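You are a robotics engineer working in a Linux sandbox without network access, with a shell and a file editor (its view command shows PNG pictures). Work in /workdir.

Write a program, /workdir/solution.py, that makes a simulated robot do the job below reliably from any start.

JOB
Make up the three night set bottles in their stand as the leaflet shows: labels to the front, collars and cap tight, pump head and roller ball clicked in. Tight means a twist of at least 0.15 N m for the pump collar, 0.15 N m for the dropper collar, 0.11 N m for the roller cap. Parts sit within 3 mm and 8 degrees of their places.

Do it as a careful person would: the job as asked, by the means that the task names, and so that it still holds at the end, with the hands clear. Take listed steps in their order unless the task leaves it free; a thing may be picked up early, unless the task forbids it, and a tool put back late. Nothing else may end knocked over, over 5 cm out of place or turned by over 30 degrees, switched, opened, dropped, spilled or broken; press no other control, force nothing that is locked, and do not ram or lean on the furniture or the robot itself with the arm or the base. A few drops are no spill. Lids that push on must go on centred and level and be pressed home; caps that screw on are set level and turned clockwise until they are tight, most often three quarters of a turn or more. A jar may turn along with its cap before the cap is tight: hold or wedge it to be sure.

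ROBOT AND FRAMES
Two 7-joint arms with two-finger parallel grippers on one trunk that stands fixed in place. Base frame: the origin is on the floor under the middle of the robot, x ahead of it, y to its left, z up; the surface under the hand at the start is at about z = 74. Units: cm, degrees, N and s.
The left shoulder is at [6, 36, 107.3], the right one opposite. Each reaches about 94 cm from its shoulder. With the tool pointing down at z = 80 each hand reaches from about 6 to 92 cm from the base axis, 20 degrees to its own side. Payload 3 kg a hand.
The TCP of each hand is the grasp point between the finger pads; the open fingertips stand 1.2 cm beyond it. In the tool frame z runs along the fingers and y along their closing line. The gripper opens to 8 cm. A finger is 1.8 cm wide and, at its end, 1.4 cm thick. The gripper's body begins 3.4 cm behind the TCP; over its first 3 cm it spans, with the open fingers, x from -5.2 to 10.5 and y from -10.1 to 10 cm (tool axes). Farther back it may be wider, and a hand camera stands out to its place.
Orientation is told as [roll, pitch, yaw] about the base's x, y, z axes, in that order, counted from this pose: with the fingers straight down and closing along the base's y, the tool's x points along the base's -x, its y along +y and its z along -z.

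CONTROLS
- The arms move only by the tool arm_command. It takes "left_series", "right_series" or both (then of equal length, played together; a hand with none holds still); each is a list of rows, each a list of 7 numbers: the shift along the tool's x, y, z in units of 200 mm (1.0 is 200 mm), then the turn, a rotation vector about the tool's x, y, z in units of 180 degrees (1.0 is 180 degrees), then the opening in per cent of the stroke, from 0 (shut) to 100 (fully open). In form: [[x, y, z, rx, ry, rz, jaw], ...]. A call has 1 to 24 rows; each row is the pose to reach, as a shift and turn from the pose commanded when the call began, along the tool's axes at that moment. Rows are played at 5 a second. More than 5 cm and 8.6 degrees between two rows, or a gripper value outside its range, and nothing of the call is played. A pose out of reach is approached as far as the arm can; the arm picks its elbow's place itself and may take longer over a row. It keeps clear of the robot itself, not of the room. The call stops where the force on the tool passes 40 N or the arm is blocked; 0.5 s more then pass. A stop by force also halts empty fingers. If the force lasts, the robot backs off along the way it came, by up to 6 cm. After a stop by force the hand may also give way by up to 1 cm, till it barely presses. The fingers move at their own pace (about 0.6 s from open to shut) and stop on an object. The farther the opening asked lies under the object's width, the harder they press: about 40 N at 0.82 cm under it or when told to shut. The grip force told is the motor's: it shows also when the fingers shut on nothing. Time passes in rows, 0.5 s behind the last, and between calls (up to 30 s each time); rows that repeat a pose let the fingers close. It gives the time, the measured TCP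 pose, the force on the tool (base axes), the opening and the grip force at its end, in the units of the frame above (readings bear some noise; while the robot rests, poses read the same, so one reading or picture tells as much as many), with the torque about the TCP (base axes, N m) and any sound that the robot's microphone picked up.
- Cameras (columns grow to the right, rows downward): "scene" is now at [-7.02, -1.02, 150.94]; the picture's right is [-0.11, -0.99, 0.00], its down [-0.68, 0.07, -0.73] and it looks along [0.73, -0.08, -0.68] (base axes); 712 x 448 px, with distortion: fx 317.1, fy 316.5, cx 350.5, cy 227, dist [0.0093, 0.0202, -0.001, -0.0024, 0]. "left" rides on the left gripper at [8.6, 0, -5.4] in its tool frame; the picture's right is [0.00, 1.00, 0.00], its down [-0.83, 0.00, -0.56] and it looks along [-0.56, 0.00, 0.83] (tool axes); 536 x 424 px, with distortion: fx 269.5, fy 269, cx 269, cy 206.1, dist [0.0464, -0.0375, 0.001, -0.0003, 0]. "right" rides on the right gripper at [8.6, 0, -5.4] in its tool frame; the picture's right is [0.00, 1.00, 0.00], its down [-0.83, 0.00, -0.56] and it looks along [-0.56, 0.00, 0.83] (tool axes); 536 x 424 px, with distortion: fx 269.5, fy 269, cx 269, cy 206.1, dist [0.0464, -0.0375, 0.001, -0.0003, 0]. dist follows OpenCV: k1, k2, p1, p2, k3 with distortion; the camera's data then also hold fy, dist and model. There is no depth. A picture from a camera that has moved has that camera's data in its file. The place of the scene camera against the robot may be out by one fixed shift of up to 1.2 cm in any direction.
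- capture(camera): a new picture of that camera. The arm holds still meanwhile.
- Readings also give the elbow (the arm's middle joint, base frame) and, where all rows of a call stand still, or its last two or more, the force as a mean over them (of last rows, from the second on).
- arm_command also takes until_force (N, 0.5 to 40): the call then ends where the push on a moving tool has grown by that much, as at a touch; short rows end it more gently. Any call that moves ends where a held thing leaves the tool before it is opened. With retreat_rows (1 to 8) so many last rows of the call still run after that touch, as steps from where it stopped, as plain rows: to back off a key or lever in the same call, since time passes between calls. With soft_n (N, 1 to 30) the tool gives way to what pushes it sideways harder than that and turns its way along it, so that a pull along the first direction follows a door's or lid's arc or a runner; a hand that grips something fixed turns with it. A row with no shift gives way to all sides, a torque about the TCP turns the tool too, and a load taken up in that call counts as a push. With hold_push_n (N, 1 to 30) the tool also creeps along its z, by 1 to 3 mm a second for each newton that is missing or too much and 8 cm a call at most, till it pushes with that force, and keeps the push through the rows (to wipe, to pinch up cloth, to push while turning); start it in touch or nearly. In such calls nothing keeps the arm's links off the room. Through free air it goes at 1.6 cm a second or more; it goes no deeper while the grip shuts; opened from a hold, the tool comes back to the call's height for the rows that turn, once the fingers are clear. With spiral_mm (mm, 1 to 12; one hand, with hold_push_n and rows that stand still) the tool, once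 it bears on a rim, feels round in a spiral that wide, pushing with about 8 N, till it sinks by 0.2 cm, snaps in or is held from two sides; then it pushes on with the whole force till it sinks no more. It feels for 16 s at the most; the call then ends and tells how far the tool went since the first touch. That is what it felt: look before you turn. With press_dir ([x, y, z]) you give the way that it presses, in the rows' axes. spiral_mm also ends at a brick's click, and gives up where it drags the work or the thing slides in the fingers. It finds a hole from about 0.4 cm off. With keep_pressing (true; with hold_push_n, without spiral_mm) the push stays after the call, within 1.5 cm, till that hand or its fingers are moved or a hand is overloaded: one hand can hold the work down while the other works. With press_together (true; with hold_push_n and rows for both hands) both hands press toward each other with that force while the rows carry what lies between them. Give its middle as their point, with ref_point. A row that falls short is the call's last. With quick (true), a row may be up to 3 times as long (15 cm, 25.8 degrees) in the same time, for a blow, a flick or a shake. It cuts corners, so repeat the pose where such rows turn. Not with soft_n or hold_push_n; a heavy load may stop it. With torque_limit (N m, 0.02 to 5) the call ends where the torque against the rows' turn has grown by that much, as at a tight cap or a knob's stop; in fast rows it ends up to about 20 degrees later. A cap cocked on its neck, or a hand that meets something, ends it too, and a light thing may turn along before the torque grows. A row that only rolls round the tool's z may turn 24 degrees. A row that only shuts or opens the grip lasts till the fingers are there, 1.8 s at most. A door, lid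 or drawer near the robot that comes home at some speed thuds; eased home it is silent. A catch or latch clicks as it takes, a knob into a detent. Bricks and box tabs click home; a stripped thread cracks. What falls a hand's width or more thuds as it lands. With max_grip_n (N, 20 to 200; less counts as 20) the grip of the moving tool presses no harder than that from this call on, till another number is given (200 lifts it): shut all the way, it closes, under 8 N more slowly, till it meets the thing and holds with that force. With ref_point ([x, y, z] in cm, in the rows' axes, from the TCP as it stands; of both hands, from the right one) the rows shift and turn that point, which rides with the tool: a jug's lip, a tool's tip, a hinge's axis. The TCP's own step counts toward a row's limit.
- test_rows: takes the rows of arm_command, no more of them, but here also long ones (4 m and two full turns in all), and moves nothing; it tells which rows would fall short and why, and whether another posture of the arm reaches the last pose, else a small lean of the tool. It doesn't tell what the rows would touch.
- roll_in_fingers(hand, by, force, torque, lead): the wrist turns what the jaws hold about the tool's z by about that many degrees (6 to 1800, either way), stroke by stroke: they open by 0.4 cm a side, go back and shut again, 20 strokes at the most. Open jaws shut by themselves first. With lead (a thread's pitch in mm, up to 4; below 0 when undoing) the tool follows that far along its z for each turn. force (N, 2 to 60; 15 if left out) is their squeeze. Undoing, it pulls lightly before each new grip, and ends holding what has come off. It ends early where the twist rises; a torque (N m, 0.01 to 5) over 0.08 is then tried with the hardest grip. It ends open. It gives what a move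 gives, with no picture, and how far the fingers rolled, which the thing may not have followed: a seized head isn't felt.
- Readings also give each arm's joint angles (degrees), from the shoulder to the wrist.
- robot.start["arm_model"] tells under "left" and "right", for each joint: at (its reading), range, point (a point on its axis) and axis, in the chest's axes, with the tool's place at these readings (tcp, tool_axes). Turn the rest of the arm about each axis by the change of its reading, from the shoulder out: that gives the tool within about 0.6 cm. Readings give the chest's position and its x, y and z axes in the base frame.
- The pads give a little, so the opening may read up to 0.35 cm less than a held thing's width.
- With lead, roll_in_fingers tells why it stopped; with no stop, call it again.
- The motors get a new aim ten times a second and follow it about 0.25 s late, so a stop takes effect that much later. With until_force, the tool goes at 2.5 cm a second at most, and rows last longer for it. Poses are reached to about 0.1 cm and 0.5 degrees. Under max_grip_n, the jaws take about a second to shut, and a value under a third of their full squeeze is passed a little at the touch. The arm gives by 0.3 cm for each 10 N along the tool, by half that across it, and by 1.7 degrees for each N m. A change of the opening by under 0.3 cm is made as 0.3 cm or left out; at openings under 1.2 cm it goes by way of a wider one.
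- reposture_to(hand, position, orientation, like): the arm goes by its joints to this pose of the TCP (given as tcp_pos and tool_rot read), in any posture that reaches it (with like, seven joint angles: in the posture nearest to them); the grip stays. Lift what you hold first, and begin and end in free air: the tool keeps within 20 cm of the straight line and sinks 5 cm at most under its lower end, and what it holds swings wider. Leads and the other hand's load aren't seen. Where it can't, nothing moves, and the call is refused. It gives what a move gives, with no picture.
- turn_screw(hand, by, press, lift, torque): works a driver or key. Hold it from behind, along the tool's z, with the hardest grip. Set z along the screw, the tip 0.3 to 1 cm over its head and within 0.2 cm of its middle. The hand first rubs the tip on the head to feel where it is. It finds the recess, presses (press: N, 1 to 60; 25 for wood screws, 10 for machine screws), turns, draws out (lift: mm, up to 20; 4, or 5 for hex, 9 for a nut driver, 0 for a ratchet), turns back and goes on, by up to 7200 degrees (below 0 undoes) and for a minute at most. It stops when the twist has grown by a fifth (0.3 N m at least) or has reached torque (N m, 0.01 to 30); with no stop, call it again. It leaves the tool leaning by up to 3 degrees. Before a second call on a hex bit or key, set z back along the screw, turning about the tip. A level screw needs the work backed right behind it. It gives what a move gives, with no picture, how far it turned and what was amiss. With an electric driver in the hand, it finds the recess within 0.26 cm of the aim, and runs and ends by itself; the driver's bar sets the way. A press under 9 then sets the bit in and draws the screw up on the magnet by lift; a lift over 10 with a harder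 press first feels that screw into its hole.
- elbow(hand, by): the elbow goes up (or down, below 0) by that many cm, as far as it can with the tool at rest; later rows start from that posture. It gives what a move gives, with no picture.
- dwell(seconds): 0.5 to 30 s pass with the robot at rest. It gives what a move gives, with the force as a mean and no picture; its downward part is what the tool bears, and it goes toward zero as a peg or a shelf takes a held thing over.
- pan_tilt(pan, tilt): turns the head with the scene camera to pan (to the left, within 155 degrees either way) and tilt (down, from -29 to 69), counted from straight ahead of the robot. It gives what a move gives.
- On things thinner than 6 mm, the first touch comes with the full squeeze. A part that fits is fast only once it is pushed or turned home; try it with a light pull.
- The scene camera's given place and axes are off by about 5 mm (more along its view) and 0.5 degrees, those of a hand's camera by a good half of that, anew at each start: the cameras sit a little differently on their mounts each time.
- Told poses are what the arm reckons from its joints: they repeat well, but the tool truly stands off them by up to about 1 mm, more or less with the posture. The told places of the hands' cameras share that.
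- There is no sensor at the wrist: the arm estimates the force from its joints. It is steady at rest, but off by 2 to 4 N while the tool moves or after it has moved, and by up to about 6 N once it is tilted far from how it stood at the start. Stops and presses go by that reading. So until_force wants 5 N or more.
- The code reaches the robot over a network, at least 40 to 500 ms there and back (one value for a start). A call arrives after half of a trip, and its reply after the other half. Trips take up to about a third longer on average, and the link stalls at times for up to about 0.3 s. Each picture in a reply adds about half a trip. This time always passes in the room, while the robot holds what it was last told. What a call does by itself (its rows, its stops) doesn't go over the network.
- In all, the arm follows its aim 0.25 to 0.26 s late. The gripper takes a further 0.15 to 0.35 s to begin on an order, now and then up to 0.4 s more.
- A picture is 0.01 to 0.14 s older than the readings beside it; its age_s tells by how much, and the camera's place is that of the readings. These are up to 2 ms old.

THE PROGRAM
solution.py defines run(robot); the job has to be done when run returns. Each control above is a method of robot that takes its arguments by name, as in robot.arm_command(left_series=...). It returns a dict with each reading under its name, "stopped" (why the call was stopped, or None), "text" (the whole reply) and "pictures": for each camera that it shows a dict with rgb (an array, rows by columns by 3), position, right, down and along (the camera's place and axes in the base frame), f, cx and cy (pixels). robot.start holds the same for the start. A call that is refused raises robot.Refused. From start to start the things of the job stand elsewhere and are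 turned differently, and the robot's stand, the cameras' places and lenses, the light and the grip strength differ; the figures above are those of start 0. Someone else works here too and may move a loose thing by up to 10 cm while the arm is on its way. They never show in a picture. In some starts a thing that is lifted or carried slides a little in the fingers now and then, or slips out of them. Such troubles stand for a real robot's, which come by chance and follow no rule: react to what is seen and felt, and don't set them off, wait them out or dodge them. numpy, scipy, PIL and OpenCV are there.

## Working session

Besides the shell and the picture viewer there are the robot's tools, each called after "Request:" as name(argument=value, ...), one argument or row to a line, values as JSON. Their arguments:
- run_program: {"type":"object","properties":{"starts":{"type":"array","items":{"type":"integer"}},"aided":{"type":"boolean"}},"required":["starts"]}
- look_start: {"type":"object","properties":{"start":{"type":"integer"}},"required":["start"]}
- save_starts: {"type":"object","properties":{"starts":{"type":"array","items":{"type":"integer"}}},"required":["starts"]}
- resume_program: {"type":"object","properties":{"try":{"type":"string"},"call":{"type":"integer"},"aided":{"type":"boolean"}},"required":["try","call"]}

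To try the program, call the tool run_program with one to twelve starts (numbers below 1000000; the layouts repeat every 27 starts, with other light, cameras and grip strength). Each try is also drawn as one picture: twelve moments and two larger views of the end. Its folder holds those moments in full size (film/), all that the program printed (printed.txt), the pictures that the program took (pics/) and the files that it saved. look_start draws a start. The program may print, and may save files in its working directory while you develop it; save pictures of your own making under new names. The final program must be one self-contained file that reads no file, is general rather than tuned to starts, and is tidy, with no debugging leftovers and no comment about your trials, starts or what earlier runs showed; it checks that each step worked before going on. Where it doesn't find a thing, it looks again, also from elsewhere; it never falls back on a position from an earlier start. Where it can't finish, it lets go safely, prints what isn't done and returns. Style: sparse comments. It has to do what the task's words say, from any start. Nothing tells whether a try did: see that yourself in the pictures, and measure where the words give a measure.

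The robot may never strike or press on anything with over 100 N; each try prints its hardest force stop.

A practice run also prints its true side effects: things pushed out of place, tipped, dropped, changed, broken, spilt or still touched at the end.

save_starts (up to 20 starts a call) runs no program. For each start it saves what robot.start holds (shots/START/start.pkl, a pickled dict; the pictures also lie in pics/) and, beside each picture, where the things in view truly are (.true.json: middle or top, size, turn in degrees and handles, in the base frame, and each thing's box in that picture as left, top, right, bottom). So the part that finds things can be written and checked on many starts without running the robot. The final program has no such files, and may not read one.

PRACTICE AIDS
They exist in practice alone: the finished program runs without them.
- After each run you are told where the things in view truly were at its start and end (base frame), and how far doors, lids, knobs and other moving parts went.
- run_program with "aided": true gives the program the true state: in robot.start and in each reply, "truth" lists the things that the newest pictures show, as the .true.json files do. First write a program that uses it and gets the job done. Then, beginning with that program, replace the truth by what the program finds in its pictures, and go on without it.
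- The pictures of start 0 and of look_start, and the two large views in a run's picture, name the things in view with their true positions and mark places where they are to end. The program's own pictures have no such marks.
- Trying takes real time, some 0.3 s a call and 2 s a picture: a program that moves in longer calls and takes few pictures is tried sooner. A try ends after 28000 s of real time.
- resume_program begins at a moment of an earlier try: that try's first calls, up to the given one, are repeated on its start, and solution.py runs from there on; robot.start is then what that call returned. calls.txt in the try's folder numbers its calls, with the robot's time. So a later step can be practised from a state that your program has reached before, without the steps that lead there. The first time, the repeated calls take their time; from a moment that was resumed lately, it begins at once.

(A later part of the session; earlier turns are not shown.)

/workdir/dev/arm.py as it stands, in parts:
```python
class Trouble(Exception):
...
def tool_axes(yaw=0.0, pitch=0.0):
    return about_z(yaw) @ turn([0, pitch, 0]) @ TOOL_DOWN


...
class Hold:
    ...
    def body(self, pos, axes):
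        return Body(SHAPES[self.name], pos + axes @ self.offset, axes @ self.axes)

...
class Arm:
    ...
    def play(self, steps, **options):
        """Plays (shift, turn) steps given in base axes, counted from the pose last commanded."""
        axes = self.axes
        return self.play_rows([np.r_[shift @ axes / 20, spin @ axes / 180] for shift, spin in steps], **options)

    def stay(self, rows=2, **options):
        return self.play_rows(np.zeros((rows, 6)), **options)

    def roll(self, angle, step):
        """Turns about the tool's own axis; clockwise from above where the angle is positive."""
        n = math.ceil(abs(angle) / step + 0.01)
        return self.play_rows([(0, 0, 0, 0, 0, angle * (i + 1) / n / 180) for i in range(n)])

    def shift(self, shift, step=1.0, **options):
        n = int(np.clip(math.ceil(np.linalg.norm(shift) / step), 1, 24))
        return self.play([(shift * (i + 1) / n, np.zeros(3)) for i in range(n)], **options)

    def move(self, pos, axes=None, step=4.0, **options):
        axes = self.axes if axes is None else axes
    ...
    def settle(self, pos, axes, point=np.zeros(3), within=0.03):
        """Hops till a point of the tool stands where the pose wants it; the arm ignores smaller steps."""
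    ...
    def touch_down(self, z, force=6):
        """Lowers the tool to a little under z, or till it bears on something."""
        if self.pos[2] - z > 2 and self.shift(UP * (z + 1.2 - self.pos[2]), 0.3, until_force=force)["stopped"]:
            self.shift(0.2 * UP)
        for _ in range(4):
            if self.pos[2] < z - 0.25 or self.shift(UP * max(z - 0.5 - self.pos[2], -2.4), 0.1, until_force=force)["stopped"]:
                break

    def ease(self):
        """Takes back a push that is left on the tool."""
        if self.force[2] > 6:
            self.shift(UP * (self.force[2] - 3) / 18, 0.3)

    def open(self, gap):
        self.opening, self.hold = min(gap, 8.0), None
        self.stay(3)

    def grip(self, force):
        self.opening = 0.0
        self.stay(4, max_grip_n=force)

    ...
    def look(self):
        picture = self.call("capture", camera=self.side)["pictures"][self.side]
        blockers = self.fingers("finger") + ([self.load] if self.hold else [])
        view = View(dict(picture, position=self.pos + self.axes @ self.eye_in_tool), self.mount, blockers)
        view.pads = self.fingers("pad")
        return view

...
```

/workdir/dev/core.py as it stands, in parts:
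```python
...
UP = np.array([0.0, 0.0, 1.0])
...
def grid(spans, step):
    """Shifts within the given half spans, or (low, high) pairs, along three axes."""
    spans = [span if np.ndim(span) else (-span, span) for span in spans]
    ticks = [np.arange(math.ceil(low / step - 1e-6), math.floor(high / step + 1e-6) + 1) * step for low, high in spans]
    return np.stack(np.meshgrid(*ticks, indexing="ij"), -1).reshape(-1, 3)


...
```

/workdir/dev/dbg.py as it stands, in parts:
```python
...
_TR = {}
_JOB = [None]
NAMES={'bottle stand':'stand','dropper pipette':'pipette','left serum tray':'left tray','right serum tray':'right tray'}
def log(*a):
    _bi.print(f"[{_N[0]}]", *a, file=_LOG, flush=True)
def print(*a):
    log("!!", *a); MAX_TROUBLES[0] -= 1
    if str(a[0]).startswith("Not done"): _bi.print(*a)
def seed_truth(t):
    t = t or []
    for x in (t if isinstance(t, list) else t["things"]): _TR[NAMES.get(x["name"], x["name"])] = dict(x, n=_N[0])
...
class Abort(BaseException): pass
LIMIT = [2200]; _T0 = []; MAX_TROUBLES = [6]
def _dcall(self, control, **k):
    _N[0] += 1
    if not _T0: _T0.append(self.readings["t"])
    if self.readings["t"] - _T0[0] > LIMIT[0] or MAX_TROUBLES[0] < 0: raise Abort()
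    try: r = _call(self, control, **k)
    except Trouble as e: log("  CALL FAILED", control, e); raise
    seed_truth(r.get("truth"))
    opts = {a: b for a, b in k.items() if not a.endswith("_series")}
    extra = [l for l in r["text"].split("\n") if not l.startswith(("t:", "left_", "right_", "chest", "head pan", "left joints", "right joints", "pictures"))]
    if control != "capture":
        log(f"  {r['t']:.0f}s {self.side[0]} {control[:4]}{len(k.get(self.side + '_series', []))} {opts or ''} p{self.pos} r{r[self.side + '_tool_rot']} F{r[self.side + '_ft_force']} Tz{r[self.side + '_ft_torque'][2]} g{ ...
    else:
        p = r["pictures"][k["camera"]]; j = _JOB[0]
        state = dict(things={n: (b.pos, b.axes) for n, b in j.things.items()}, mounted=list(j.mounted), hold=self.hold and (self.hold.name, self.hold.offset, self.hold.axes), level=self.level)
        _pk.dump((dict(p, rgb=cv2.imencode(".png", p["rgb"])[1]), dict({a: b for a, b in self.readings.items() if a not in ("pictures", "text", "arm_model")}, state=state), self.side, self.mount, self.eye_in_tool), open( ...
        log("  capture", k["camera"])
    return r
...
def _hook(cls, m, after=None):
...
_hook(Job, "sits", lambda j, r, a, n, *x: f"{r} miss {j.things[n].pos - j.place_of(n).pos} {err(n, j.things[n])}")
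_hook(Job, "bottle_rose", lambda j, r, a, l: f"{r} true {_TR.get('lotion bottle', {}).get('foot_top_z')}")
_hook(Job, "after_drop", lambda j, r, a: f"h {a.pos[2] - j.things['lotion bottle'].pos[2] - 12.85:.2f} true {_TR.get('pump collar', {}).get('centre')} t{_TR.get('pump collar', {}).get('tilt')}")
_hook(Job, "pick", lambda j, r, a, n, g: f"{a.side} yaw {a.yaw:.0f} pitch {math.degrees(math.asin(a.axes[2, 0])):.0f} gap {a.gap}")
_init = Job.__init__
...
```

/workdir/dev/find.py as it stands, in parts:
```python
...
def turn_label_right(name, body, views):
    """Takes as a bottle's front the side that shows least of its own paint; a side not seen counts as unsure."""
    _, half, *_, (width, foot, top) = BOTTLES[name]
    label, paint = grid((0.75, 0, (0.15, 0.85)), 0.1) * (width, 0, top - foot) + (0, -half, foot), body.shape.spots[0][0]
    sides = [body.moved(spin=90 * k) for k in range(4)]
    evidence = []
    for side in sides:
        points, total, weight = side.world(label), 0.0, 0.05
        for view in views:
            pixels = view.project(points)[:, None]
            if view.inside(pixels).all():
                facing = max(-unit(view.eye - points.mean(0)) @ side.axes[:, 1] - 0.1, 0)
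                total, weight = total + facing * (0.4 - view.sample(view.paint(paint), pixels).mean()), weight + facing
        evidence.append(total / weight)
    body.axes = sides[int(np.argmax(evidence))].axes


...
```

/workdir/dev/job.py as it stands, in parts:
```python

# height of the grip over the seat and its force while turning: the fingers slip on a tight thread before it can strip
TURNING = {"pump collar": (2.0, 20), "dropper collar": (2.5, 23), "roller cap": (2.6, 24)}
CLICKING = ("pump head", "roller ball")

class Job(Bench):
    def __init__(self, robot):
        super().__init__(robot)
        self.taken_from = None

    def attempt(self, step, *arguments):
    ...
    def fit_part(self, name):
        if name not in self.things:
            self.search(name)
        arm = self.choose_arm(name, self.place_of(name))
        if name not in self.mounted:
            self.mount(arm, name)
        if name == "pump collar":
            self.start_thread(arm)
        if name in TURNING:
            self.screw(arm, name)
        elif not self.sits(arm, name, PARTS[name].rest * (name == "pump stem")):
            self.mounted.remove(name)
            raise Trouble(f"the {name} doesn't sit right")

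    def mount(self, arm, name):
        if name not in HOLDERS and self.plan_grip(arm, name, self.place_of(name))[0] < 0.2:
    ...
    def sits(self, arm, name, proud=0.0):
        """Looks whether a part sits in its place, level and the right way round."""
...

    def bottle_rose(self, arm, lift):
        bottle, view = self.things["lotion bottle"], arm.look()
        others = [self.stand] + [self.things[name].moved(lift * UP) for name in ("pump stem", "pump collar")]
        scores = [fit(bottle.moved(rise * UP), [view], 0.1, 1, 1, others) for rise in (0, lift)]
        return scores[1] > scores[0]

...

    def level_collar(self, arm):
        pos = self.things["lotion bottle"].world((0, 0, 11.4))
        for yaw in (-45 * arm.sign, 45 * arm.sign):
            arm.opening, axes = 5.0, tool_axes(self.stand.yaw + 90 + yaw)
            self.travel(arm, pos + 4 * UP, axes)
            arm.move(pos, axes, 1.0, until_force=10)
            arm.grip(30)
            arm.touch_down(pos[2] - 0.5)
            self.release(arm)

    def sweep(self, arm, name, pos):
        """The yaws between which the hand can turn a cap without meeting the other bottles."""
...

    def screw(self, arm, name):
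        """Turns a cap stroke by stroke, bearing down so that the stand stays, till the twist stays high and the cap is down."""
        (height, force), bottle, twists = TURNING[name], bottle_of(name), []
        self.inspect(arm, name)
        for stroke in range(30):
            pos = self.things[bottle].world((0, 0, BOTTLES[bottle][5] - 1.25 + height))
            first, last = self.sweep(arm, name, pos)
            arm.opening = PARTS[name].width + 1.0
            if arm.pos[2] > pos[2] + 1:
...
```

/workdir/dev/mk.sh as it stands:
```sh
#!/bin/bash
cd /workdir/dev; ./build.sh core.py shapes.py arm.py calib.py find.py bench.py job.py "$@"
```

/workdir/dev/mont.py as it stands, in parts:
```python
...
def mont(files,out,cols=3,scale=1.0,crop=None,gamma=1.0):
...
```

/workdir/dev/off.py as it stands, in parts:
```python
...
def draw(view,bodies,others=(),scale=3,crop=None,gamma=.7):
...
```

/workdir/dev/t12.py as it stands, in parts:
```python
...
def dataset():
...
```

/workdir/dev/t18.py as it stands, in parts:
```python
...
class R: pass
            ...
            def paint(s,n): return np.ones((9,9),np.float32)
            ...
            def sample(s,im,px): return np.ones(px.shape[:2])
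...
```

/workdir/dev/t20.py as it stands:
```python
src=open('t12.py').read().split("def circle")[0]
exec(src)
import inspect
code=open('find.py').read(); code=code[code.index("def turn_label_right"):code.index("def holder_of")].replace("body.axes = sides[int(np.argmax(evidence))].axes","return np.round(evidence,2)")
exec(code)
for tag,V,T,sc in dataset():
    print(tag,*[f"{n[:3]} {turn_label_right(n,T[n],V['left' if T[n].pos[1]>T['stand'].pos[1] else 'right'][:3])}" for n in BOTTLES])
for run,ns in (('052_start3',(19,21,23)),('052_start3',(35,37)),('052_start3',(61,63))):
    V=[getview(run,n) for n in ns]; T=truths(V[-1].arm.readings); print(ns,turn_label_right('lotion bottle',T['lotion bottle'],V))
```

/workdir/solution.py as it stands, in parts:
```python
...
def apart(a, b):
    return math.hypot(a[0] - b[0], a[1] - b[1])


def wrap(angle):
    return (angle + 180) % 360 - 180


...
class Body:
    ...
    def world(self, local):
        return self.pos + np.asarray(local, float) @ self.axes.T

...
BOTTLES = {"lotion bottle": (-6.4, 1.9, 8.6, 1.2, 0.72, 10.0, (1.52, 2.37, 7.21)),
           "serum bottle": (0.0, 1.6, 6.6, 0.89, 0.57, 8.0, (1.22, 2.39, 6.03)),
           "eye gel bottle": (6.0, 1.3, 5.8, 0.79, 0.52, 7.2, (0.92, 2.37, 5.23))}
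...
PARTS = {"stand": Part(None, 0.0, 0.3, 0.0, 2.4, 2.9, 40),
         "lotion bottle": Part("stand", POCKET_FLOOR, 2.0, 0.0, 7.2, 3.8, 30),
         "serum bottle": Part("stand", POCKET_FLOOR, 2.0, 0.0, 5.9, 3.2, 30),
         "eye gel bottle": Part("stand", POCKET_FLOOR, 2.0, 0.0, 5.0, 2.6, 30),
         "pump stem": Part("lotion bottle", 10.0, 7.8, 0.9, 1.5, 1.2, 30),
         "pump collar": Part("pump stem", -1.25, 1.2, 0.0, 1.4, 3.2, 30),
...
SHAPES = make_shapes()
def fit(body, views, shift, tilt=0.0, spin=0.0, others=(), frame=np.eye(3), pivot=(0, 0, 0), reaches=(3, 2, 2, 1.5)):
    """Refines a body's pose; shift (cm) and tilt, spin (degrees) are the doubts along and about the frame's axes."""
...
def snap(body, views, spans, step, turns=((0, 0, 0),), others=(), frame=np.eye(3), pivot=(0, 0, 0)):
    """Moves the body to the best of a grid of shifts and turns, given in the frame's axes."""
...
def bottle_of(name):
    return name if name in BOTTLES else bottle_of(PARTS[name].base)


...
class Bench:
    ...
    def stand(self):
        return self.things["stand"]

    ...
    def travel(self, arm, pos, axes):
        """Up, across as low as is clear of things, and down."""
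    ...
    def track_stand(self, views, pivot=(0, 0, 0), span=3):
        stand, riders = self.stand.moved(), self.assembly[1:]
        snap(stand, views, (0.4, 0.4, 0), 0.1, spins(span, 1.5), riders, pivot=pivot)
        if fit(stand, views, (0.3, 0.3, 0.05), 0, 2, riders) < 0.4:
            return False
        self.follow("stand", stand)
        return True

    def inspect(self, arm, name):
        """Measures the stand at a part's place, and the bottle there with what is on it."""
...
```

```bash
cd /workdir/dev; python3 - <<'EOF'
s=open('find.py').read()
s=s.replace('the side that shows least of its own paint;','the side with the most grey or white on it;')
s=s.replace("label, paint = grid((0.75, 0, (0.15, 0.85)), 0.1) * (width, 0, top - foot) + (0, -half, foot), body.shape.spots[0][0]","label = grid((0.8, 0, (0.1, 0.9)), 0.1) * (width, 0, top - foot) + (0, -half, foot)")
s=s.replace("facing * (0.4 - view.sample(view.paint(paint), pixels).mean())",'facing * (view.sample(view.paint("grey"), pixels).mean() - 0.15)')
open('find.py','w').write(s)
EOF
python3 t20.py
```

```text
051_start27 lot [ 0.66 -0.11  0.   -0.12] ser [0.76 0.44 0.   0.  ] eye [ 0.57  0.    0.   -0.13]
051_start29 lot [ 0.73 -0.12  0.   -0.12] ser [0.76 0.21 0.   0.  ] eye [ 0.67 -0.06  0.   -0.13]
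051_start34 lot [ 0.77 -0.12  0.   -0.12] ser [0.75 0.55 0.   0.  ] eye [ 0.64 -0.05  0.   -0.13]
051_start37 lot [ 0.75 -0.12  0.   -0.11] ser [0.77 0.37 0.   0.  ] eye [ 0.6  -0.07  0.   -0.13]
051_start39 lot [ 0.72 -0.12  0.   -0.11] ser [0.76 0.4  0.   0.  ] eye [ 0.53 -0.04  0.   -0.13]
051_start44 lot [ 0.69 -0.12  0.   -0.12] ser [0.76 0.36 0.   0.  ] eye [ 0.57 -0.06  0.   -0.13]
051_start45 lot [ 0.7  -0.12  0.   -0.12] ser [0.76 0.61 0.   0.  ] eye [ 0.59 -0.06  0.   -0.13]
051_start48 lot [ 0.73 -0.12  0.   -0.1 ] ser [0.73 0.01 0.   0.  ] eye [ 0.57 -0.09  0.   -0.13]
051_start50 lot [ 0.71 -0.12  0.   -0.12] ser [0.74 0.26 0.   0.  ] eye [ 0.57 -0.05  0.   -0.13]
051_start51 lot [ 0.7  -0.12  0.   -0.12] ser [0.76 0.25 0.   0.  ] eye [ 0.52 -0.05  0.   -0.13]
(19, 21, 23) [ 0.75 -0.12  0.   -0.12]
(35, 37) [0.57 0.   0.   0.06]
(61, 63) [ 0.    0.   -0.05 -0.1 ]
```

```bash
cd /workdir/dev; cat > t21.py <<'EOF'
exec(open('t12.py').read().split("def circle")[0])
ims=[]
for tag,V,T,sc in dataset():
    if tag[-2:] in ('45','48'):
        for v in V['right'][:3]: ims.append(draw(v,[T['serum bottle']],scale=3,crop=(130,110)))
mont(ims,'/workdir/m.png',3,1)
EOF
python3 t21.py
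```

```text
(no output)
```

View /workdir/m.png

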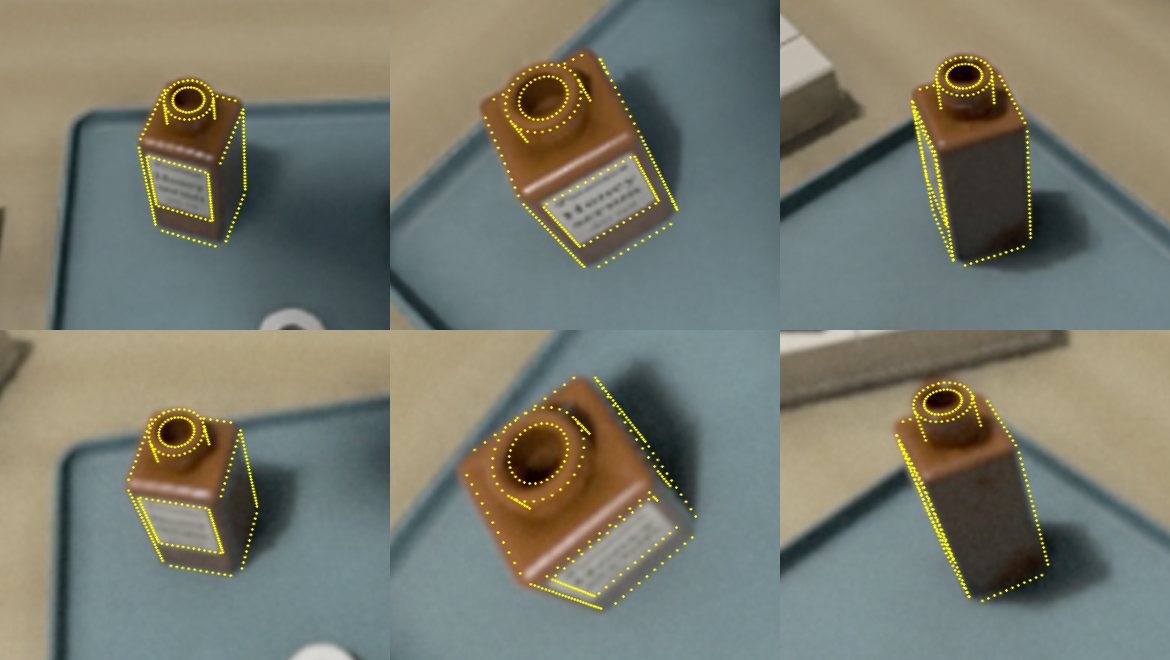

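```bash
cd /workdir/dev; sed -i 's/view.sample(view.paint("grey"), pixels).mean() - 0.15)/view.sample(view.paint("white"), pixels).mean() - 0.1)/; s/the side with the most grey or white on it;/the side with the most white on it;/' find.py; python3 t20.py
```

```text
051_start27 lot [ 0.59 -0.08  0.   -0.08] ser [ 0.81 -0.09  0.    0.  ] eye [ 0.52  0.    0.   -0.09]
051_start29 lot [ 0.64 -0.08  0.   -0.08] ser [ 0.8  -0.09  0.    0.  ] eye [ 0.55 -0.04  0.   -0.09]
051_start34 lot [ 0.66 -0.08  0.   -0.08] ser [ 0.8  -0.09  0.    0.  ] eye [ 0.51 -0.03  0.   -0.09]
051_start37 lot [ 0.72 -0.08  0.   -0.08] ser [ 0.82 -0.07  0.    0.  ] eye [ 0.56 -0.05  0.   -0.09]
051_start39 lot [ 0.67 -0.08  0.   -0.08] ser [ 0.8  -0.09  0.    0.  ] eye [ 0.41 -0.03  0.   -0.09]
051_start44 lot [ 0.65 -0.08  0.   -0.08] ser [ 0.81 -0.07  0.    0.  ] eye [ 0.52 -0.04  0.   -0.09]
051_start45 lot [ 0.64 -0.08  0.   -0.08] ser [ 0.8  -0.09  0.    0.  ] eye [ 0.54 -0.04  0.   -0.09]
051_start48 lot [ 0.73 -0.08  0.   -0.08] ser [ 0.77 -0.09  0.    0.  ] eye [ 0.54 -0.06  0.   -0.09]
051_start50 lot [ 0.63 -0.08  0.   -0.08] ser [ 0.79 -0.08  0.    0.  ] eye [ 0.45 -0.04  0.   -0.09]
051_start51 lot [ 0.65 -0.08  0.   -0.08] ser [ 0.8  -0.09  0.    0.  ] eye [ 0.4  -0.04  0.   -0.09]
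(19, 21, 23) [ 0.74 -0.08  0.   -0.08]
(35, 37) [0.6 0.  0.  0. ]
(61, 63) [ 0.    0.   -0.01 -0.06]
```

```bash
cd /workdir/dev; cat > x8.py <<'EOF'
def experiment(job):
    LIMIT[0] = 1500
    a, b = job.arms
    C = np.array([73.30, 10.67, 85.4])
    a.opening = 1.8; a.move(C + UP * 12, tool_axes(0))
    A = tool_axes(-95); P = np.r_[C[:2], 87.75]
    a.move(C + UP * 7, A); a.move(P + UP, A, 2)
    for k in range(200):
        h = (0.9, 1.3, 1.7)[k % 3]
        a.move(P + UP * .3, A, 2); a.settle(P, A, within=.04)
        a.touch_down(87.3); z, f = a.pos[2], a.force[2]; a.look(); c = _TR["pump collar"]
        log("TOUCH", z, f, c["centre"][2], c["tilt"], _TR["pump stem"]["yaw"])
        if c["centre"][2] < 85.29:
            log("CAUGHT", k - 1)
            a.shift(.3 * UP); a.grip(20); a.shift(1.5 * UP, .5); a.look(); log("PULL", _TR["lotion bottle"]["centre"][2])
            for j in range(20):
                if _TR["lotion bottle"]["centre"][2] < 79.9: break
                a.play([(UP * .0, UP * 3)] * 2); a.look(); log("UNDO", a.yaw, a.twist, _TR["lotion bottle"]["centre"][2])
            a.touch_down(87.7); a.open(1.8); a.move(P + UP * .3, A, 2)
        a.settle(P, A, within=.04); a.grip(20); gap = a.gap; at = a.pos
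        top = at + (0, 0, h)
        a.move(top, A, 2); a.settle(top, A, within=.03); e = a.pos - top
        a.opening = 1.8; a.stay(1)
        log("DROP", k, h, "g", gap, e)
        if _TR["lotion bottle"]["tilt"] > 5: break
EOF
python3 mkres.py 052_start3 213 x8.py
```

```text
['lotion bottle', 'serum bottle', 'eye gel bottle', 'pump stem'] pump collar
```

Request:
resume_program(
  try="052_start3",
  call=213,
  aided=true,
)

```text
start 3: the program ran to its end; ended at 1847 s after 1410 calls; force stops 0; side effects: none; picture: runs/067_start3/film.png
truly, at the start (base frame, cm): bottle stand middle [72.9, 4.2, 75.4], turned -94.0 degrees; lotion bottle middle [76.0, 34.5, 79.4], turned -76.0 degrees; serum bottle middle [77.2, -14.7, 78.4], turned -104.0 degrees; eye gel bottle middle [76.0, 24.0, 78.0], turned -102.0 degrees; pump stem middle [76.5, 41.0, 79.8], turned -90.0 degrees; dropper pipette middle [79.5, -31.5, 79.2], turned -84.0 degrees; pump collar middle [69.0, 37.0, 75.3], turned -90.0 degrees; pump head middle [69.2, 27.8, 75.3], turned -20.0 degrees; dropper collar middle [70.6, -18.9, 75.3], turned -84.0 degrees; roller ball middle [72.6, -32.3, 75.7], turned -84.0 degrees; roller cap middle [75.2, -24.5, 76.0], turned -84.0 degrees; left serum tray middle [73.0, 31.5, 78.2], turned -90.0 degrees; right serum tray middle [75.0, -22.5, 77.3], turned -84.0 degrees
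truly, at the end (base frame, cm): bottle stand middle [72.7, 4.3, 75.4], turned -95.0 degrees; lotion bottle middle [73.3, 10.6, 79.8], turned -5.0 degrees; serum bottle middle [72.8, 4.3, 78.8], turned -96.0 degrees; eye gel bottle middle [72.2, -1.7, 78.4], turned -94.0 degrees; pump stem middle [73.3, 10.7, 83.1], turned -55.0 degrees; dropper pipette middle [79.5, -31.5, 79.2], turned -84.0 degrees; pump collar middle [73.4, 10.7, 85.4], turned -65.0 degrees; pump head middle [69.2, 27.8, 75.3], turned -20.0 degrees; dropper collar middle [70.6, -18.9, 75.3], turned -84.0 degrees; roller ball middle [72.6, -32.3, 75.7], turned -84.0 degrees; roller cap middle [75.2, -24.5, 76.0], turned -84.0 degrees; left serum tray middle [73.0, 31.5, 78.2], turned -90.0 degrees; night set leaflet middle [105.0, 15.0, 87.3], turned -88.0 degrees; right serum tray middle [75.0, -22.5, 77.3], turned -84.0 degrees
ABORTED
```

```bash
cd /workdir; python3 - <<'EOF'
import re,collections,glob
L=open(sorted(glob.glob('/workdir/runs/*/log.txt'))[-1],errors='ignore').read()
D={int(m[0]):float(m[1]) for m in re.findall(r"DROP (\d+) ([\d.]+)",L)}
C={int(k) for k in re.findall(r"CAUGHT (\d+)",L)}
t=collections.defaultdict(lambda:[0,0])
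for k,v in D.items(): t[v][0]+=k in C; t[v][1]+=1
print(dict(t))
T=re.findall(r"TOUCH ([\d.]+) ([-\d.]+) ([\d.]+) (\d+)",L)
for key in sorted({x[2] for x in T}): print(key,sorted(collections.Counter(x[0] for x in T if x[2]==key).items()))
print(re.findall(r"PULL [\d.]+",L)); print(L.count("UNDO"), L[-700:])
EOF
```

```text
{0.9: [0, 42], 1.3: [0, 42], 1.7: [0, 42]}
85.3 [('87.48', 2), ('87.49', 5), ('87.5', 3), ('87.51', 2), ('87.52', 1)]
85.4 [('87.48', 4), ('87.49', 15), ('87.5', 43), ('87.51', 31), ('87.52', 12), ('87.53', 5), ('87.54', 3)]
[]
0 ] r[0.1, 0.0, -94.9] F[0.6, -0.9, -0.6] Tz-0.02 g1.78/0.1
[1411] ABORTED
[1411] END 
  stand [72.7, 4.3, 75.4] y-95.0 t0 
  lotion bottle [73.3, 10.6, 79.8] y-5.0 t0 
  serum bottle [72.8, 4.3, 78.8] y-96.0 t0 
  eye gel bottle [72.2, -1.7, 78.4] y-94.0 t0 
  pump stem [73.3, 10.7, 83.1] y-55.0 t1 
  pipette [79.5, -31.5, 79.2] y-84.0 t0 
  pump collar [73.4, 10.7, 85.4] y-65.0 t1 
  pump head [69.2, 27.8, 75.3] y-20.0 t0 
  dropper collar [70.6, -18.9, 75.3] y-84.0 t0 
  roller ball [72.6, -32.3, 75.7] y-84.0 t0 
  roller cap [75.2, -24.5, 76.0] y-84.0 t0 
  left tray [73.0, 31.5, 78.2] y-90.0 t0 
  night set leaflet [105.0, 15.0, 87.3] y-88.0 t0 
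  right tray [75.0, -22.5, 77.3] y-84.0 t0
```

```bash
cd /workdir/dev; cp job.py old/job_052.py; python3 - <<'EOF'
s=open('job.py').read()
s=s.replace('''# height of the grip over the seat and its force while turning: the fingers slip on a tight thread before it can strip
TURNING = {"pump collar": (2.0, 20), "dropper collar": (2.5, 23), "roller cap": (2.6, 24)}
''','''# the height of the grip over a cap's seat while turning, and the twist that counts as tight, with a margin
TURNING = {"pump collar": (2.0, 0.3), "dropper collar": (2.5, 0.3), "roller cap": (2.6, 0.25)}
''')
s=s.replace('''        self.taken_from = None
''','''        self.taken_from, self.loose_collar = None, None
''')
s=s.replace('''        if name == "pump collar":
            self.start_thread(arm)
        if name in TURNING:
            self.screw(arm, name)
        elif not self.sits(arm, name, PARTS[name].rest * (name == "pump stem")):
            self.mounted.remove(name)
            raise Trouble(f"the {name} doesn't sit right")
''','''        if name == "pump collar":
            self.start_thread(arm)
        if name in TURNING:
            self.screw(arm, name)
        elif not self.sits(arm, name, PARTS[name].rest * (name == "pump stem")):
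            if name not in CLICKING:
                self.mounted.remove(name)
            raise Trouble(f"the {name} doesn't sit right")
''')
a=s.index("    def bottle_rose"); b=s.index("    def level_collar")
s=s[:a]+'''    def feel_collar(self, arm, pos, axes):
        """How high over pos the hand stops with its fingertips on the pump collar, either side of the stem."""
        arm.opening = 1.9
        if apart(arm.pos, pos) > 1 or abs(wrap(arm.yaw - self.stand.yaw - 90)) > 10:
            self.travel(arm, pos + 3 * UP, axes)
        arm.move(pos + 1.4 * UP, axes, 1.5, until_force=10)
        arm.settle(pos + 1.2 * UP, axes, within=0.04)
        arm.touch_down(pos[2] - 0.6)
        return arm.pos[2] - pos[2]

    def start_thread(self, arm):
        """The stem sits too snugly for a push to bring the collar to its thread; let slip in together, they get there."""
        for k in range(40):
            if k % 5 == 0:
                self.inspect(arm, "pump collar")
            pos, axes = self.things["lotion bottle"].world((0, 0, 12.7)), tool_axes(self.stand.yaw + 90)
            height = self.feel_collar(arm, pos, axes)
            if height > 0.25:
                self.level_collar(arm)
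                continue
            if self.loose_collar is None:
                self.loose_collar = arm.pos[2]
            if arm.pos[2] < self.loose_collar - 0.09:
                arm.shift(3 * UP)
                return
            arm.settle(pos + (height + 0.25) * UP, axes, within=0.04)
            arm.grip(20)
            top = arm.pos + 3.5 * UP
            arm.move(top, axes, 2.0)
            arm.settle(top, axes)
            arm.open(1.9)
        raise Trouble("the pump collar doesn't find its thread")

'''+s[b:]
a=s.index("    def screw"); b=s.index("def run")
s=s[:a]+'''    def stroke(self, arm, name, most, press, limit):
        """Turns a cap clockwise, bearing down so that the stand stays; gives the angle, and whether the twist ended it."""
        pos = self.seat_of(name) + TURNING[name][0] * UP
        first, last = self.sweep(arm, name, pos)
        arm.opening = PARTS[name].width + 1.0
        if arm.pos[2] > pos[2] + 1 or apart(arm.pos, pos) > 0.5:
            self.travel(arm, pos + 4.5 * UP, tool_axes(first))
            arm.move(pos + 0.3 * UP, tool_axes(first), 1.0, until_force=10)
        else:
            arm.roll(arm.yaw - first, 20)
        arm.settle(pos, tool_axes(first), within=0.04)
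        arm.grip(40)
        if not -0.4 < arm.gap - PARTS[name].width < 0.2:
            raise Trouble(f"the grip missed the {name}")
        arm.shift(-press / 16 * UP, 0.3)
        stopped = arm.roll(min(most, first - last), 7, torque_limit=limit)["stopped"]
        angle = first - arm.yaw
        arm.ease()
        arm.open(PARTS[name].width + 1.0)
        return angle, bool(stopped)

    def seat_of(self, name):
        bottle = bottle_of(name)
        return self.things[bottle].world((0, 0, BOTTLES[bottle][5] - 1.25))

    def thread_left(self, arm, name):
        """Looks how far over its seat the cap between the fingers stands, and where the stand is now."""
        views = [arm.look()]
        if not self.track_stand(views, (BOTTLES[bottle_of(name)][0], 0, 0), 20):
            views = self.inspect(arm, name)
        cap = self.things[name] = Body(SHAPES[name], self.seat_of(name), self.stand.axes)
        snap(cap, views, (0, 0, (-0.3, 1.6)), 0.05, others=self.assembly)
        fit(cap, views, (0.03, 0.03, 0.2), 1, 0, self.assembly)
        if name == "pump collar":
            self.things["pump stem"].pos = cap.pos + 1.25 * UP
        return cap.pos[2] - self.seat_of(name)[2]

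    def screw(self, arm, name):
        """Turns a cap till it is down and twice stops the hand; a thread that is stiff at its start gets more force."""
        turned, stops, left = 0, 0, 1.0
        self.inspect(arm, name)
        for _ in range(40):
            stiff = stops and left > 0.4
            angle, stopped = self.stroke(arm, name, *((25, 18, 1.0) if stiff else (150, 11, TURNING[name][1])))
            left = self.thread_left(arm, name)
            turned, stops = turned + angle, stops * (angle < 45) + 1 if stopped else 0
            if stops > 1 and left < 0.25:
                return
            if left > 1.1 or left > 0.55 and turned > 550:
                self.mounted.remove(name)
                self.loose_collar = None
                raise Trouble(f"the {name} isn't on its thread")
        raise Trouble(f"the {name} doesn't get tight")


'''+s[b:]
open('job.py','w').write(s)
s=open('arm.py').read()
s=s.replace("def roll(self, angle, step):","def roll(self, angle, step, **options):").replace("for i in range(n)])\n\n    def shift","for i in range(n)], **options)\n\n    def shift")
open('arm.py','w').write(s)
s=open('dbg.py').read()
a=s.index('_hook(Job, "bottle_rose"'); b=s.index('_hook(Job, "pick"')
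s=s[:a]+'''def _t(n): t = _TR.get(n, {}); return f"true {t.get('centre')} y{t.get('yaw')} t{t.get('tilt')}"
_hook(Job, "feel_collar", lambda j, r, a, p, x: f"{r:.2f} z {a.pos[2]}")
_hook(Job, "stroke", lambda j, r, a, n, *x: f"{x} {r[0]:.0f} {r[1]} Tz {_TZ[0]} {a.sounds}")
_hook(Job, "thread_left", lambda j, r, a, n: f"{r:.2f} {_t(n)} stand {_TR['stand']['yaw']}")
'''+s[b:]
s=s.replace('''    seed_truth(r.get("truth"))
''','''    seed_truth(r.get("truth"))
    if "torque_limit" in k: _TZ[0] = self.twist
''').replace("_JOB = [None]","_JOB = [None]; _TZ = [0]")
s=s.replace("LIMIT = [2200]","LIMIT = [2600]")
open('dbg.py','w').write(s)
EOF
./mk.sh dbg.py; python3 -c "import ast;ast.parse(open('/workdir/solution.py').read())"; cat fl.sh sl.sh
```

```text
#!/bin/bash
cat /workdir/runs/$1*/log.txt | sed -E 's/stops so far: ([0-9]+), the hardest at ([0-9]+) N/S\1:\2/; s/ +/ /g; s/; the commanded pose.*//; s/ \{\}$//; s/\((left|right) hand\)//; s/the force on the tool changed by as much as was asked/F/' | grep -v "capture" | cut -c1-${2:-200}
#!/bin/bash
# short log
grep -E "^\[[0-9]+\] [A-Zgh]|roll0|spiral|hold_push|torque_limit|sound|click|Error|reach|${2:-zzzz}" /workdir/runs/$1*/log.txt | sed -E 's/ +/ /g; s/the commanded pose.*//; s/the force on the tool changed by as much as was asked/F/; s/ \{\}$//; s/\((left|right) hand\)//' | cut -c1-260
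```

Request:
run_program(
  starts=[3,34,16,21],
  aided=true,
)

```text
start 3: the program ran to its end; ended at 1829 s after 1225 calls; force stops 0; side effects: lotion collar is still touched; picture: runs/068_start3/film.png
truly, at the start (base frame, cm): bottle stand middle [72.9, 4.2, 75.4], turned -94.0 degrees; lotion bottle middle [76.0, 34.5, 79.4], turned -76.0 degrees; serum bottle middle [77.2, -14.7, 78.4], turned -104.0 degrees; eye gel bottle middle [76.0, 24.0, 78.0], turned -102.0 degrees; pump stem middle [76.5, 41.0, 79.8], turned -90.0 degrees; dropper pipette middle [79.5, -31.5, 79.2], turned -84.0 degrees; pump collar middle [69.0, 37.0, 75.3], turned -90.0 degrees; pump head middle [69.2, 27.8, 75.3], turned -20.0 degrees; dropper collar middle [70.6, -18.9, 75.3], turned -84.0 degrees; roller ball middle [72.6, -32.3, 75.7], turned -84.0 degrees; roller cap middle [75.2, -24.5, 76.0], turned -84.0 degrees; left serum tray middle [73.0, 31.5, 78.2], turned -90.0 degrees; right serum tray middle [75.0, -22.5, 77.3], turned -84.0 degrees
truly, at the end (base frame, cm): bottle stand middle [72.9, 4.2, 75.4], turned -95.0 degrees; lotion bottle middle [73.4, 10.5, 79.8], turned -95.0 degrees; serum bottle middle [72.9, 4.2, 78.8], turned -94.0 degrees; eye gel bottle middle [72.4, -1.8, 78.4], turned -94.0 degrees; pump stem middle [73.5, 10.5, 83.0], turned -106.0 degrees; dropper pipette middle [79.5, -31.5, 79.2], turned -84.0 degrees; pump collar middle [73.6, 11.4, 89.7], turned 161.0 degrees; pump head middle [69.2, 27.8, 75.3], turned -20.0 degrees; dropper collar middle [70.6, -18.9, 75.3], turned -84.0 degrees; roller ball middle [72.6, -32.3, 75.7], turned -84.0 degrees; roller cap middle [75.2, -24.5, 76.0], turned -84.0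 degrees; left serum tray middle [73.0, 31.5, 78.2], turned -90.0 degrees; night set leaflet middle [105.0, 15.0, 87.3], turned -88.0 degrees; right serum tray middle [75.0, -22.5, 77.3], turned -84.0 degrees
Not done: pump collar, pump head, pipette, dropper collar, roller ball, roller cap
ABORTED

start 34: the program ran to its end; ended at 746 s after 379 calls; force stops 0; side effects: none; picture: runs/068_start34/film.png
truly, at the start (base frame, cm): bottle stand middle [80.0, -10.0, 75.4], turned -90.0 degrees; lotion bottle middle [82.1, 19.4, 79.4], turned -77.0 degrees; serum bottle middle [81.3, -30.2, 78.4], turned -100.0 degrees; eye gel bottle middle [81.9, 8.9, 78.0], turned -103.0 degrees; pump stem middle [82.7, 25.9, 79.8], turned -91.0 degrees; dropper pipette middle [84.8, -46.8, 79.2], turned -80.0 degrees; pump collar middle [75.1, 22.0, 75.3], turned -91.0 degrees; pump head middle [75.2, 12.8, 75.3], turned -21.0 degrees; dropper collar middle [75.0, -34.9, 75.3], turned -80.0 degrees; roller ball middle [77.9, -48.1, 75.7], turned -80.0 degrees; roller cap middle [80.0, -40.1, 76.0], turned -80.0 degrees; left serum tray middle [79.0, 16.5, 78.2], turned -91.0 degrees; right serum tray middle [79.7, -38.1, 77.3], turned -80.0 degrees
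truly, at the end (base frame, cm): bottle stand middle [66.0, -5.0, 75.4], turned -90.0 degrees; lotion bottle middle [66.1, 1.4, 79.8], turned -90.0 degrees; serum bottle middle [66.1, -5.0, 78.8], turned -89.0 degrees; eye gel bottle middle [81.9, 8.9, 78.0], turned -103.0 degrees; pump stem middle [82.7, 25.9, 79.8], turned -91.0 degrees; pump collar middle [75.1, 22.0, 75.3], turned -91.0 degrees; pump head middle [75.2, 12.8, 75.3], turned -21.0 degrees; dropper collar middle [75.0, -34.9, 75.3], turned -80.0 degrees; roller ball middle [77.9, -48.1, 75.7], turned -80.0 degrees; roller cap middle [80.0, -40.1, 76.0], turned -80.0 degrees; left serum tray middle [79.0, 16.5, 78.2], turned -91.0 degrees; right serum tray middle [79.7, -38.1, 77.3], turned -80.0 degrees; night set leaflet middle [109.3, -1.6, 87.3], turned -87.0 degrees
Not done: serum bottle, eye gel bottle, pump stem, pump collar, pump head, pipette, dropper collar, roller ball, roller cap
ABORTED

start 16: the program ran to its end; ended at 762 s after 383 calls; force stops 0; side effects: none; picture: runs/068_start16/film.png
truly, at the start (base frame, cm): bottle stand middle [72.2, 0.3, 75.4], turned -88.0 degrees; lotion bottle middle [76.0, 29.5, 79.4], turned -76.0 degrees; serum bottle middle [76.1, -20.0, 78.4], turned -103.0 degrees; eye gel bottle middle [76.0, 19.0, 78.0], turned -102.0 degrees; pump stem middle [76.5, 36.0, 79.8], turned -90.0 degrees; dropper pipette middle [78.7, -36.9, 79.2], turned -83.0 degrees; pump collar middle [69.0, 32.0, 75.3], turned -90.0 degrees; pump head middle [69.3, 22.8, 75.3], turned -20.0 degrees; dropper collar middle [69.6, -24.4, 75.3], turned -83.0 degrees; roller ball middle [71.8, -37.7, 75.7], turned -83.0 degrees; roller cap middle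 [74.3, -29.8, 76.0], turned -83.0 degrees; left serum tray middle [73.0, 26.5, 78.2], turned -90.0 degrees
truly, at the end (base frame, cm): bottle stand middle [70.3, 1.2, 75.4], turned -87.0 degrees; lotion bottle middle [70.0, 7.6, 79.8], turned -86.0 degrees; serum bottle middle [70.3, 1.2, 78.8], turned -177.0 degrees; eye gel bottle middle [74.9, 19.3, 78.0], turned -103.0 degrees; pump stem middle [75.4, 36.4, 79.8], turned -49.0 degrees; dropper pipette middle [78.7, -36.9, 79.2], turned -83.0 degrees; pump collar middle [67.9, 32.4, 75.3], turned -90.0 degrees; pump head middle [68.1, 23.1, 75.3], turned -20.0 degrees; dropper collar middle [69.6, -24.4, 75.3], turned -83.0 degrees; roller ball middle [71.8, -37.7, 75.7], turned -83.0 degrees; roller cap middle [74.3, -29.8, 76.0], turned -83.0 degrees; left serum tray middle [71.9, 26.9, 78.2], turned -91.0 degrees; night set leaflet middle [103.1, -2.4, 87.3], turned -89.0 degrees; right serum tray middle [74.1, -27.9, 77.3], turned -83.0 degrees
Not done: serum bottle, eye gel bottle, pump stem, pump collar, pump head, pipette, dropper collar, roller ball, roller cap
ABORTED

start 21: the program ran to its end; ended at 2451 s after 1447 calls; force stops 0; side effects: none; picture: runs/068_start21/film.png
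truly, at the start (base frame, cm): bottle stand middle [81.9, -8.4, 75.4], turned 160.0 degrees; lotion bottle middle [83.4, 22.8, 79.4], turned -84.0 degrees; serum bottle middle [80.7, -25.1, 78.4], turned -100.0 degrees; eye gel bottle middle [81.9, 12.4, 78.0], turned -110.0 degrees; pump stem middle [84.7, 29.2, 79.8], turned -98.0 degrees; dropper pipette middle [84.2, -41.7, 79.2], turned -80.0 degrees; pump collar middle [76.8, 26.2, 75.3], turned -98.0 degrees; pump head middle [75.7, 17.1, 75.3], turned -28.0 degrees; dropper collar middle [74.4, -29.7, 75.3], turned -80.0 degrees; roller ball middle [77.3, -42.9, 75.7], turned -80.0 degrees; roller cap middle [79.4, -34.9, 76.0], turned -80.0 degrees; right serum tray middle [79.1, -33.0, 77.3], turned -80.0 degrees
truly, at the end (base frame, cm): bottle stand middle [66.9, -4.4, 75.4], turned -90.0 degrees; lotion bottle middle [66.9, 1.9, 79.8], turned -90.0 degrees; serum bottle middle [66.9, -4.4, 78.8], turned -90.0 degrees; eye gel bottle middle [66.9, -10.4, 78.4], turned -90.0 degrees; pump stem middle [67.0, 1.9, 83.0], turned -4.0 degrees; dropper pipette middle [84.2, -41.7, 79.2], turned -80.0 degrees; pump collar middle [66.9, 1.9, 85.2], turned -102.0 degrees; pump head middle [75.7, 17.1, 75.3], turned -28.0 degrees; dropper collar middle [74.4, -29.7, 75.3], turned -80.0 degrees; roller ball middle [77.3, -42.9, 75.7], turned -80.0 degrees; roller cap middle [79.4, -34.9, 76.0], turned -80.0 degrees; left serum tray middle [80.0, 20.2, 78.2], turned -98.0 degrees; right serum tray middle [79.1, -33.0, 77.3], turned -80.0 degrees; night set leaflet middle [109.8, 1.1, 87.3], turned -80.0 degrees
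ABORTED
```

```bash
cd /workdir; for s in 34 16; do echo "#### $s"; grep -av "^\[[0-9]*\]   " runs/068_start$s/log.txt | grep -a "sits\|!!\|fit_part\|lower\|pick\|FAILED" | cut -c1-230 | head -24; done
```

```text
#### 34
[44] -- pick stand right yaw 0 pitch 0 gap 3.0
[50] -- lower stand left 0.02 [0.01 0.04 0.02]
[54] == fit_part lotion bottle
[69] -- pick lotion bottle left yaw -77 pitch -0 gap 3.8
[77] -- lower lotion bottle left 0.11 [ 0.02 -0.07  0.11]
[84] -- sits lotion bottle True miss [ 0.1  -0.08  0.02] [66.08  1.35 74.78] e[-0.02 -0.05 -0.02] eyaw 0.8 tilt 0.0/0 fit[0.69]
[84] == fit_part serum bottle
[100] -- pick serum bottle right yaw 80 pitch -12 gap 3.2
[108] -- lower serum bottle left -0.05 [-0.    0.01 -0.05]
[115] -- sits serum bottle False miss [-0.01 -0.02  0.07] [66.05 -4.99 74.82] e[-0.05 -0.09  0.02] eyaw -89.5 tilt 0.3/0 fit[0.7]
[115] !! the serum bottle doesn't sit right
[115] == fit_part serum bottle
[126] -- pick serum bottle right yaw 91 pitch 0 gap 3.2
[134] -- lower serum bottle left 0.09 [-0.01 -0.01  0.09]
[152] -- pick serum bottle right yaw 90 pitch -12 gap 3.2
[159] -- lower serum bottle left 0.01 [-0.01 -0.04  0.01]
[166] -- sits serum bottle False miss [-0.    0.02  0.12] [66.07 -4.93 74.89] e[-0.03 -0.03  0.09] eyaw -0.1 tilt 0.1/0 fit[0.63]
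[166] !! the serum bottle doesn't sit right
[166] == fit_part serum bottle
[176] -- pick serum bottle right yaw 91 pitch -0 gap 3.2
[188] -- lower serum bottle left 0.09 [0.02 0.01 0.09]
[205] -- pick serum bottle right yaw 90 pitch -12 gap 3.2
[213] -- lower serum bottle left 0.10 [0.05 0.03 0.1 ]
[220] -- sits serum bottle False miss [0.   0.01 0.11] [66.07 -4.96 74.87] e[-0.03 -0.06  0.07] eyaw -90.3 tilt 0.1/0 fit[0.71]
#### 16
[43] -- pick stand left yaw 3 pitch -0 gap 2.81
[48] -- lower stand left -0.01 [ 0.05 -0.01 -0.01]
[52] == fit_part lotion bottle
[66] -- pick lotion bottle left yaw -77 pitch 0 gap 3.82
[77] -- lower lotion bottle left 0.11 [-0.    0.01  0.11]
[84] -- sits lotion bottle True miss [-0.03 -0.09  0.28] [69.96  7.52 75.02] e[-0.04 -0.08  0.22] eyaw -1.0 tilt 0.6/0 fit[0.74]
[84] == fit_part serum bottle
[99] -- pick serum bottle right yaw 79 pitch -12 gap 3.2
[108] -- lower serum bottle left 0.09 [-0.04  0.    0.09]
[115] -- sits serum bottle False miss [ 0.   -0.04  0.23] [70.39  1.1  75.06] e[ 0.09 -0.1   0.26] eyaw -90.1 tilt 0.8/0 fit[0.64]
[115] !! the serum bottle doesn't sit right
[115] == fit_part serum bottle
[127] -- pick serum bottle left yaw -86 pitch -1 gap 3.13
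[128] !! the serum bottle slipped out of the fingers
[130] == fit_part serum bottle
[140] -- pick serum bottle left yaw -87 pitch -0 gap 3.17
[216] -- lower serum bottle left 0.22 [0.   0.   0.22]
[234] -- pick serum bottle left yaw -91 pitch 11 gap 3.13
[246] -- lower serum bottle left 0.15 [-0.01 -0.08  0.15]
[253] -- sits serum bottle False miss [ 0.14 -0.08  0.13] [70.51  1.15 74.92] e[ 0.21 -0.05  0.12] eyaw -179.8 tilt 1.5/0 fit[0.66]
[253] !! the serum bottle doesn't sit right
[253] == fit_part serum bottle
[264] -- pick serum bottle left yaw -87 pitch -1 gap 3.17
[272] -- lower serum bottle left 0.20 [-0.01 -0.06  0.2 ]
```

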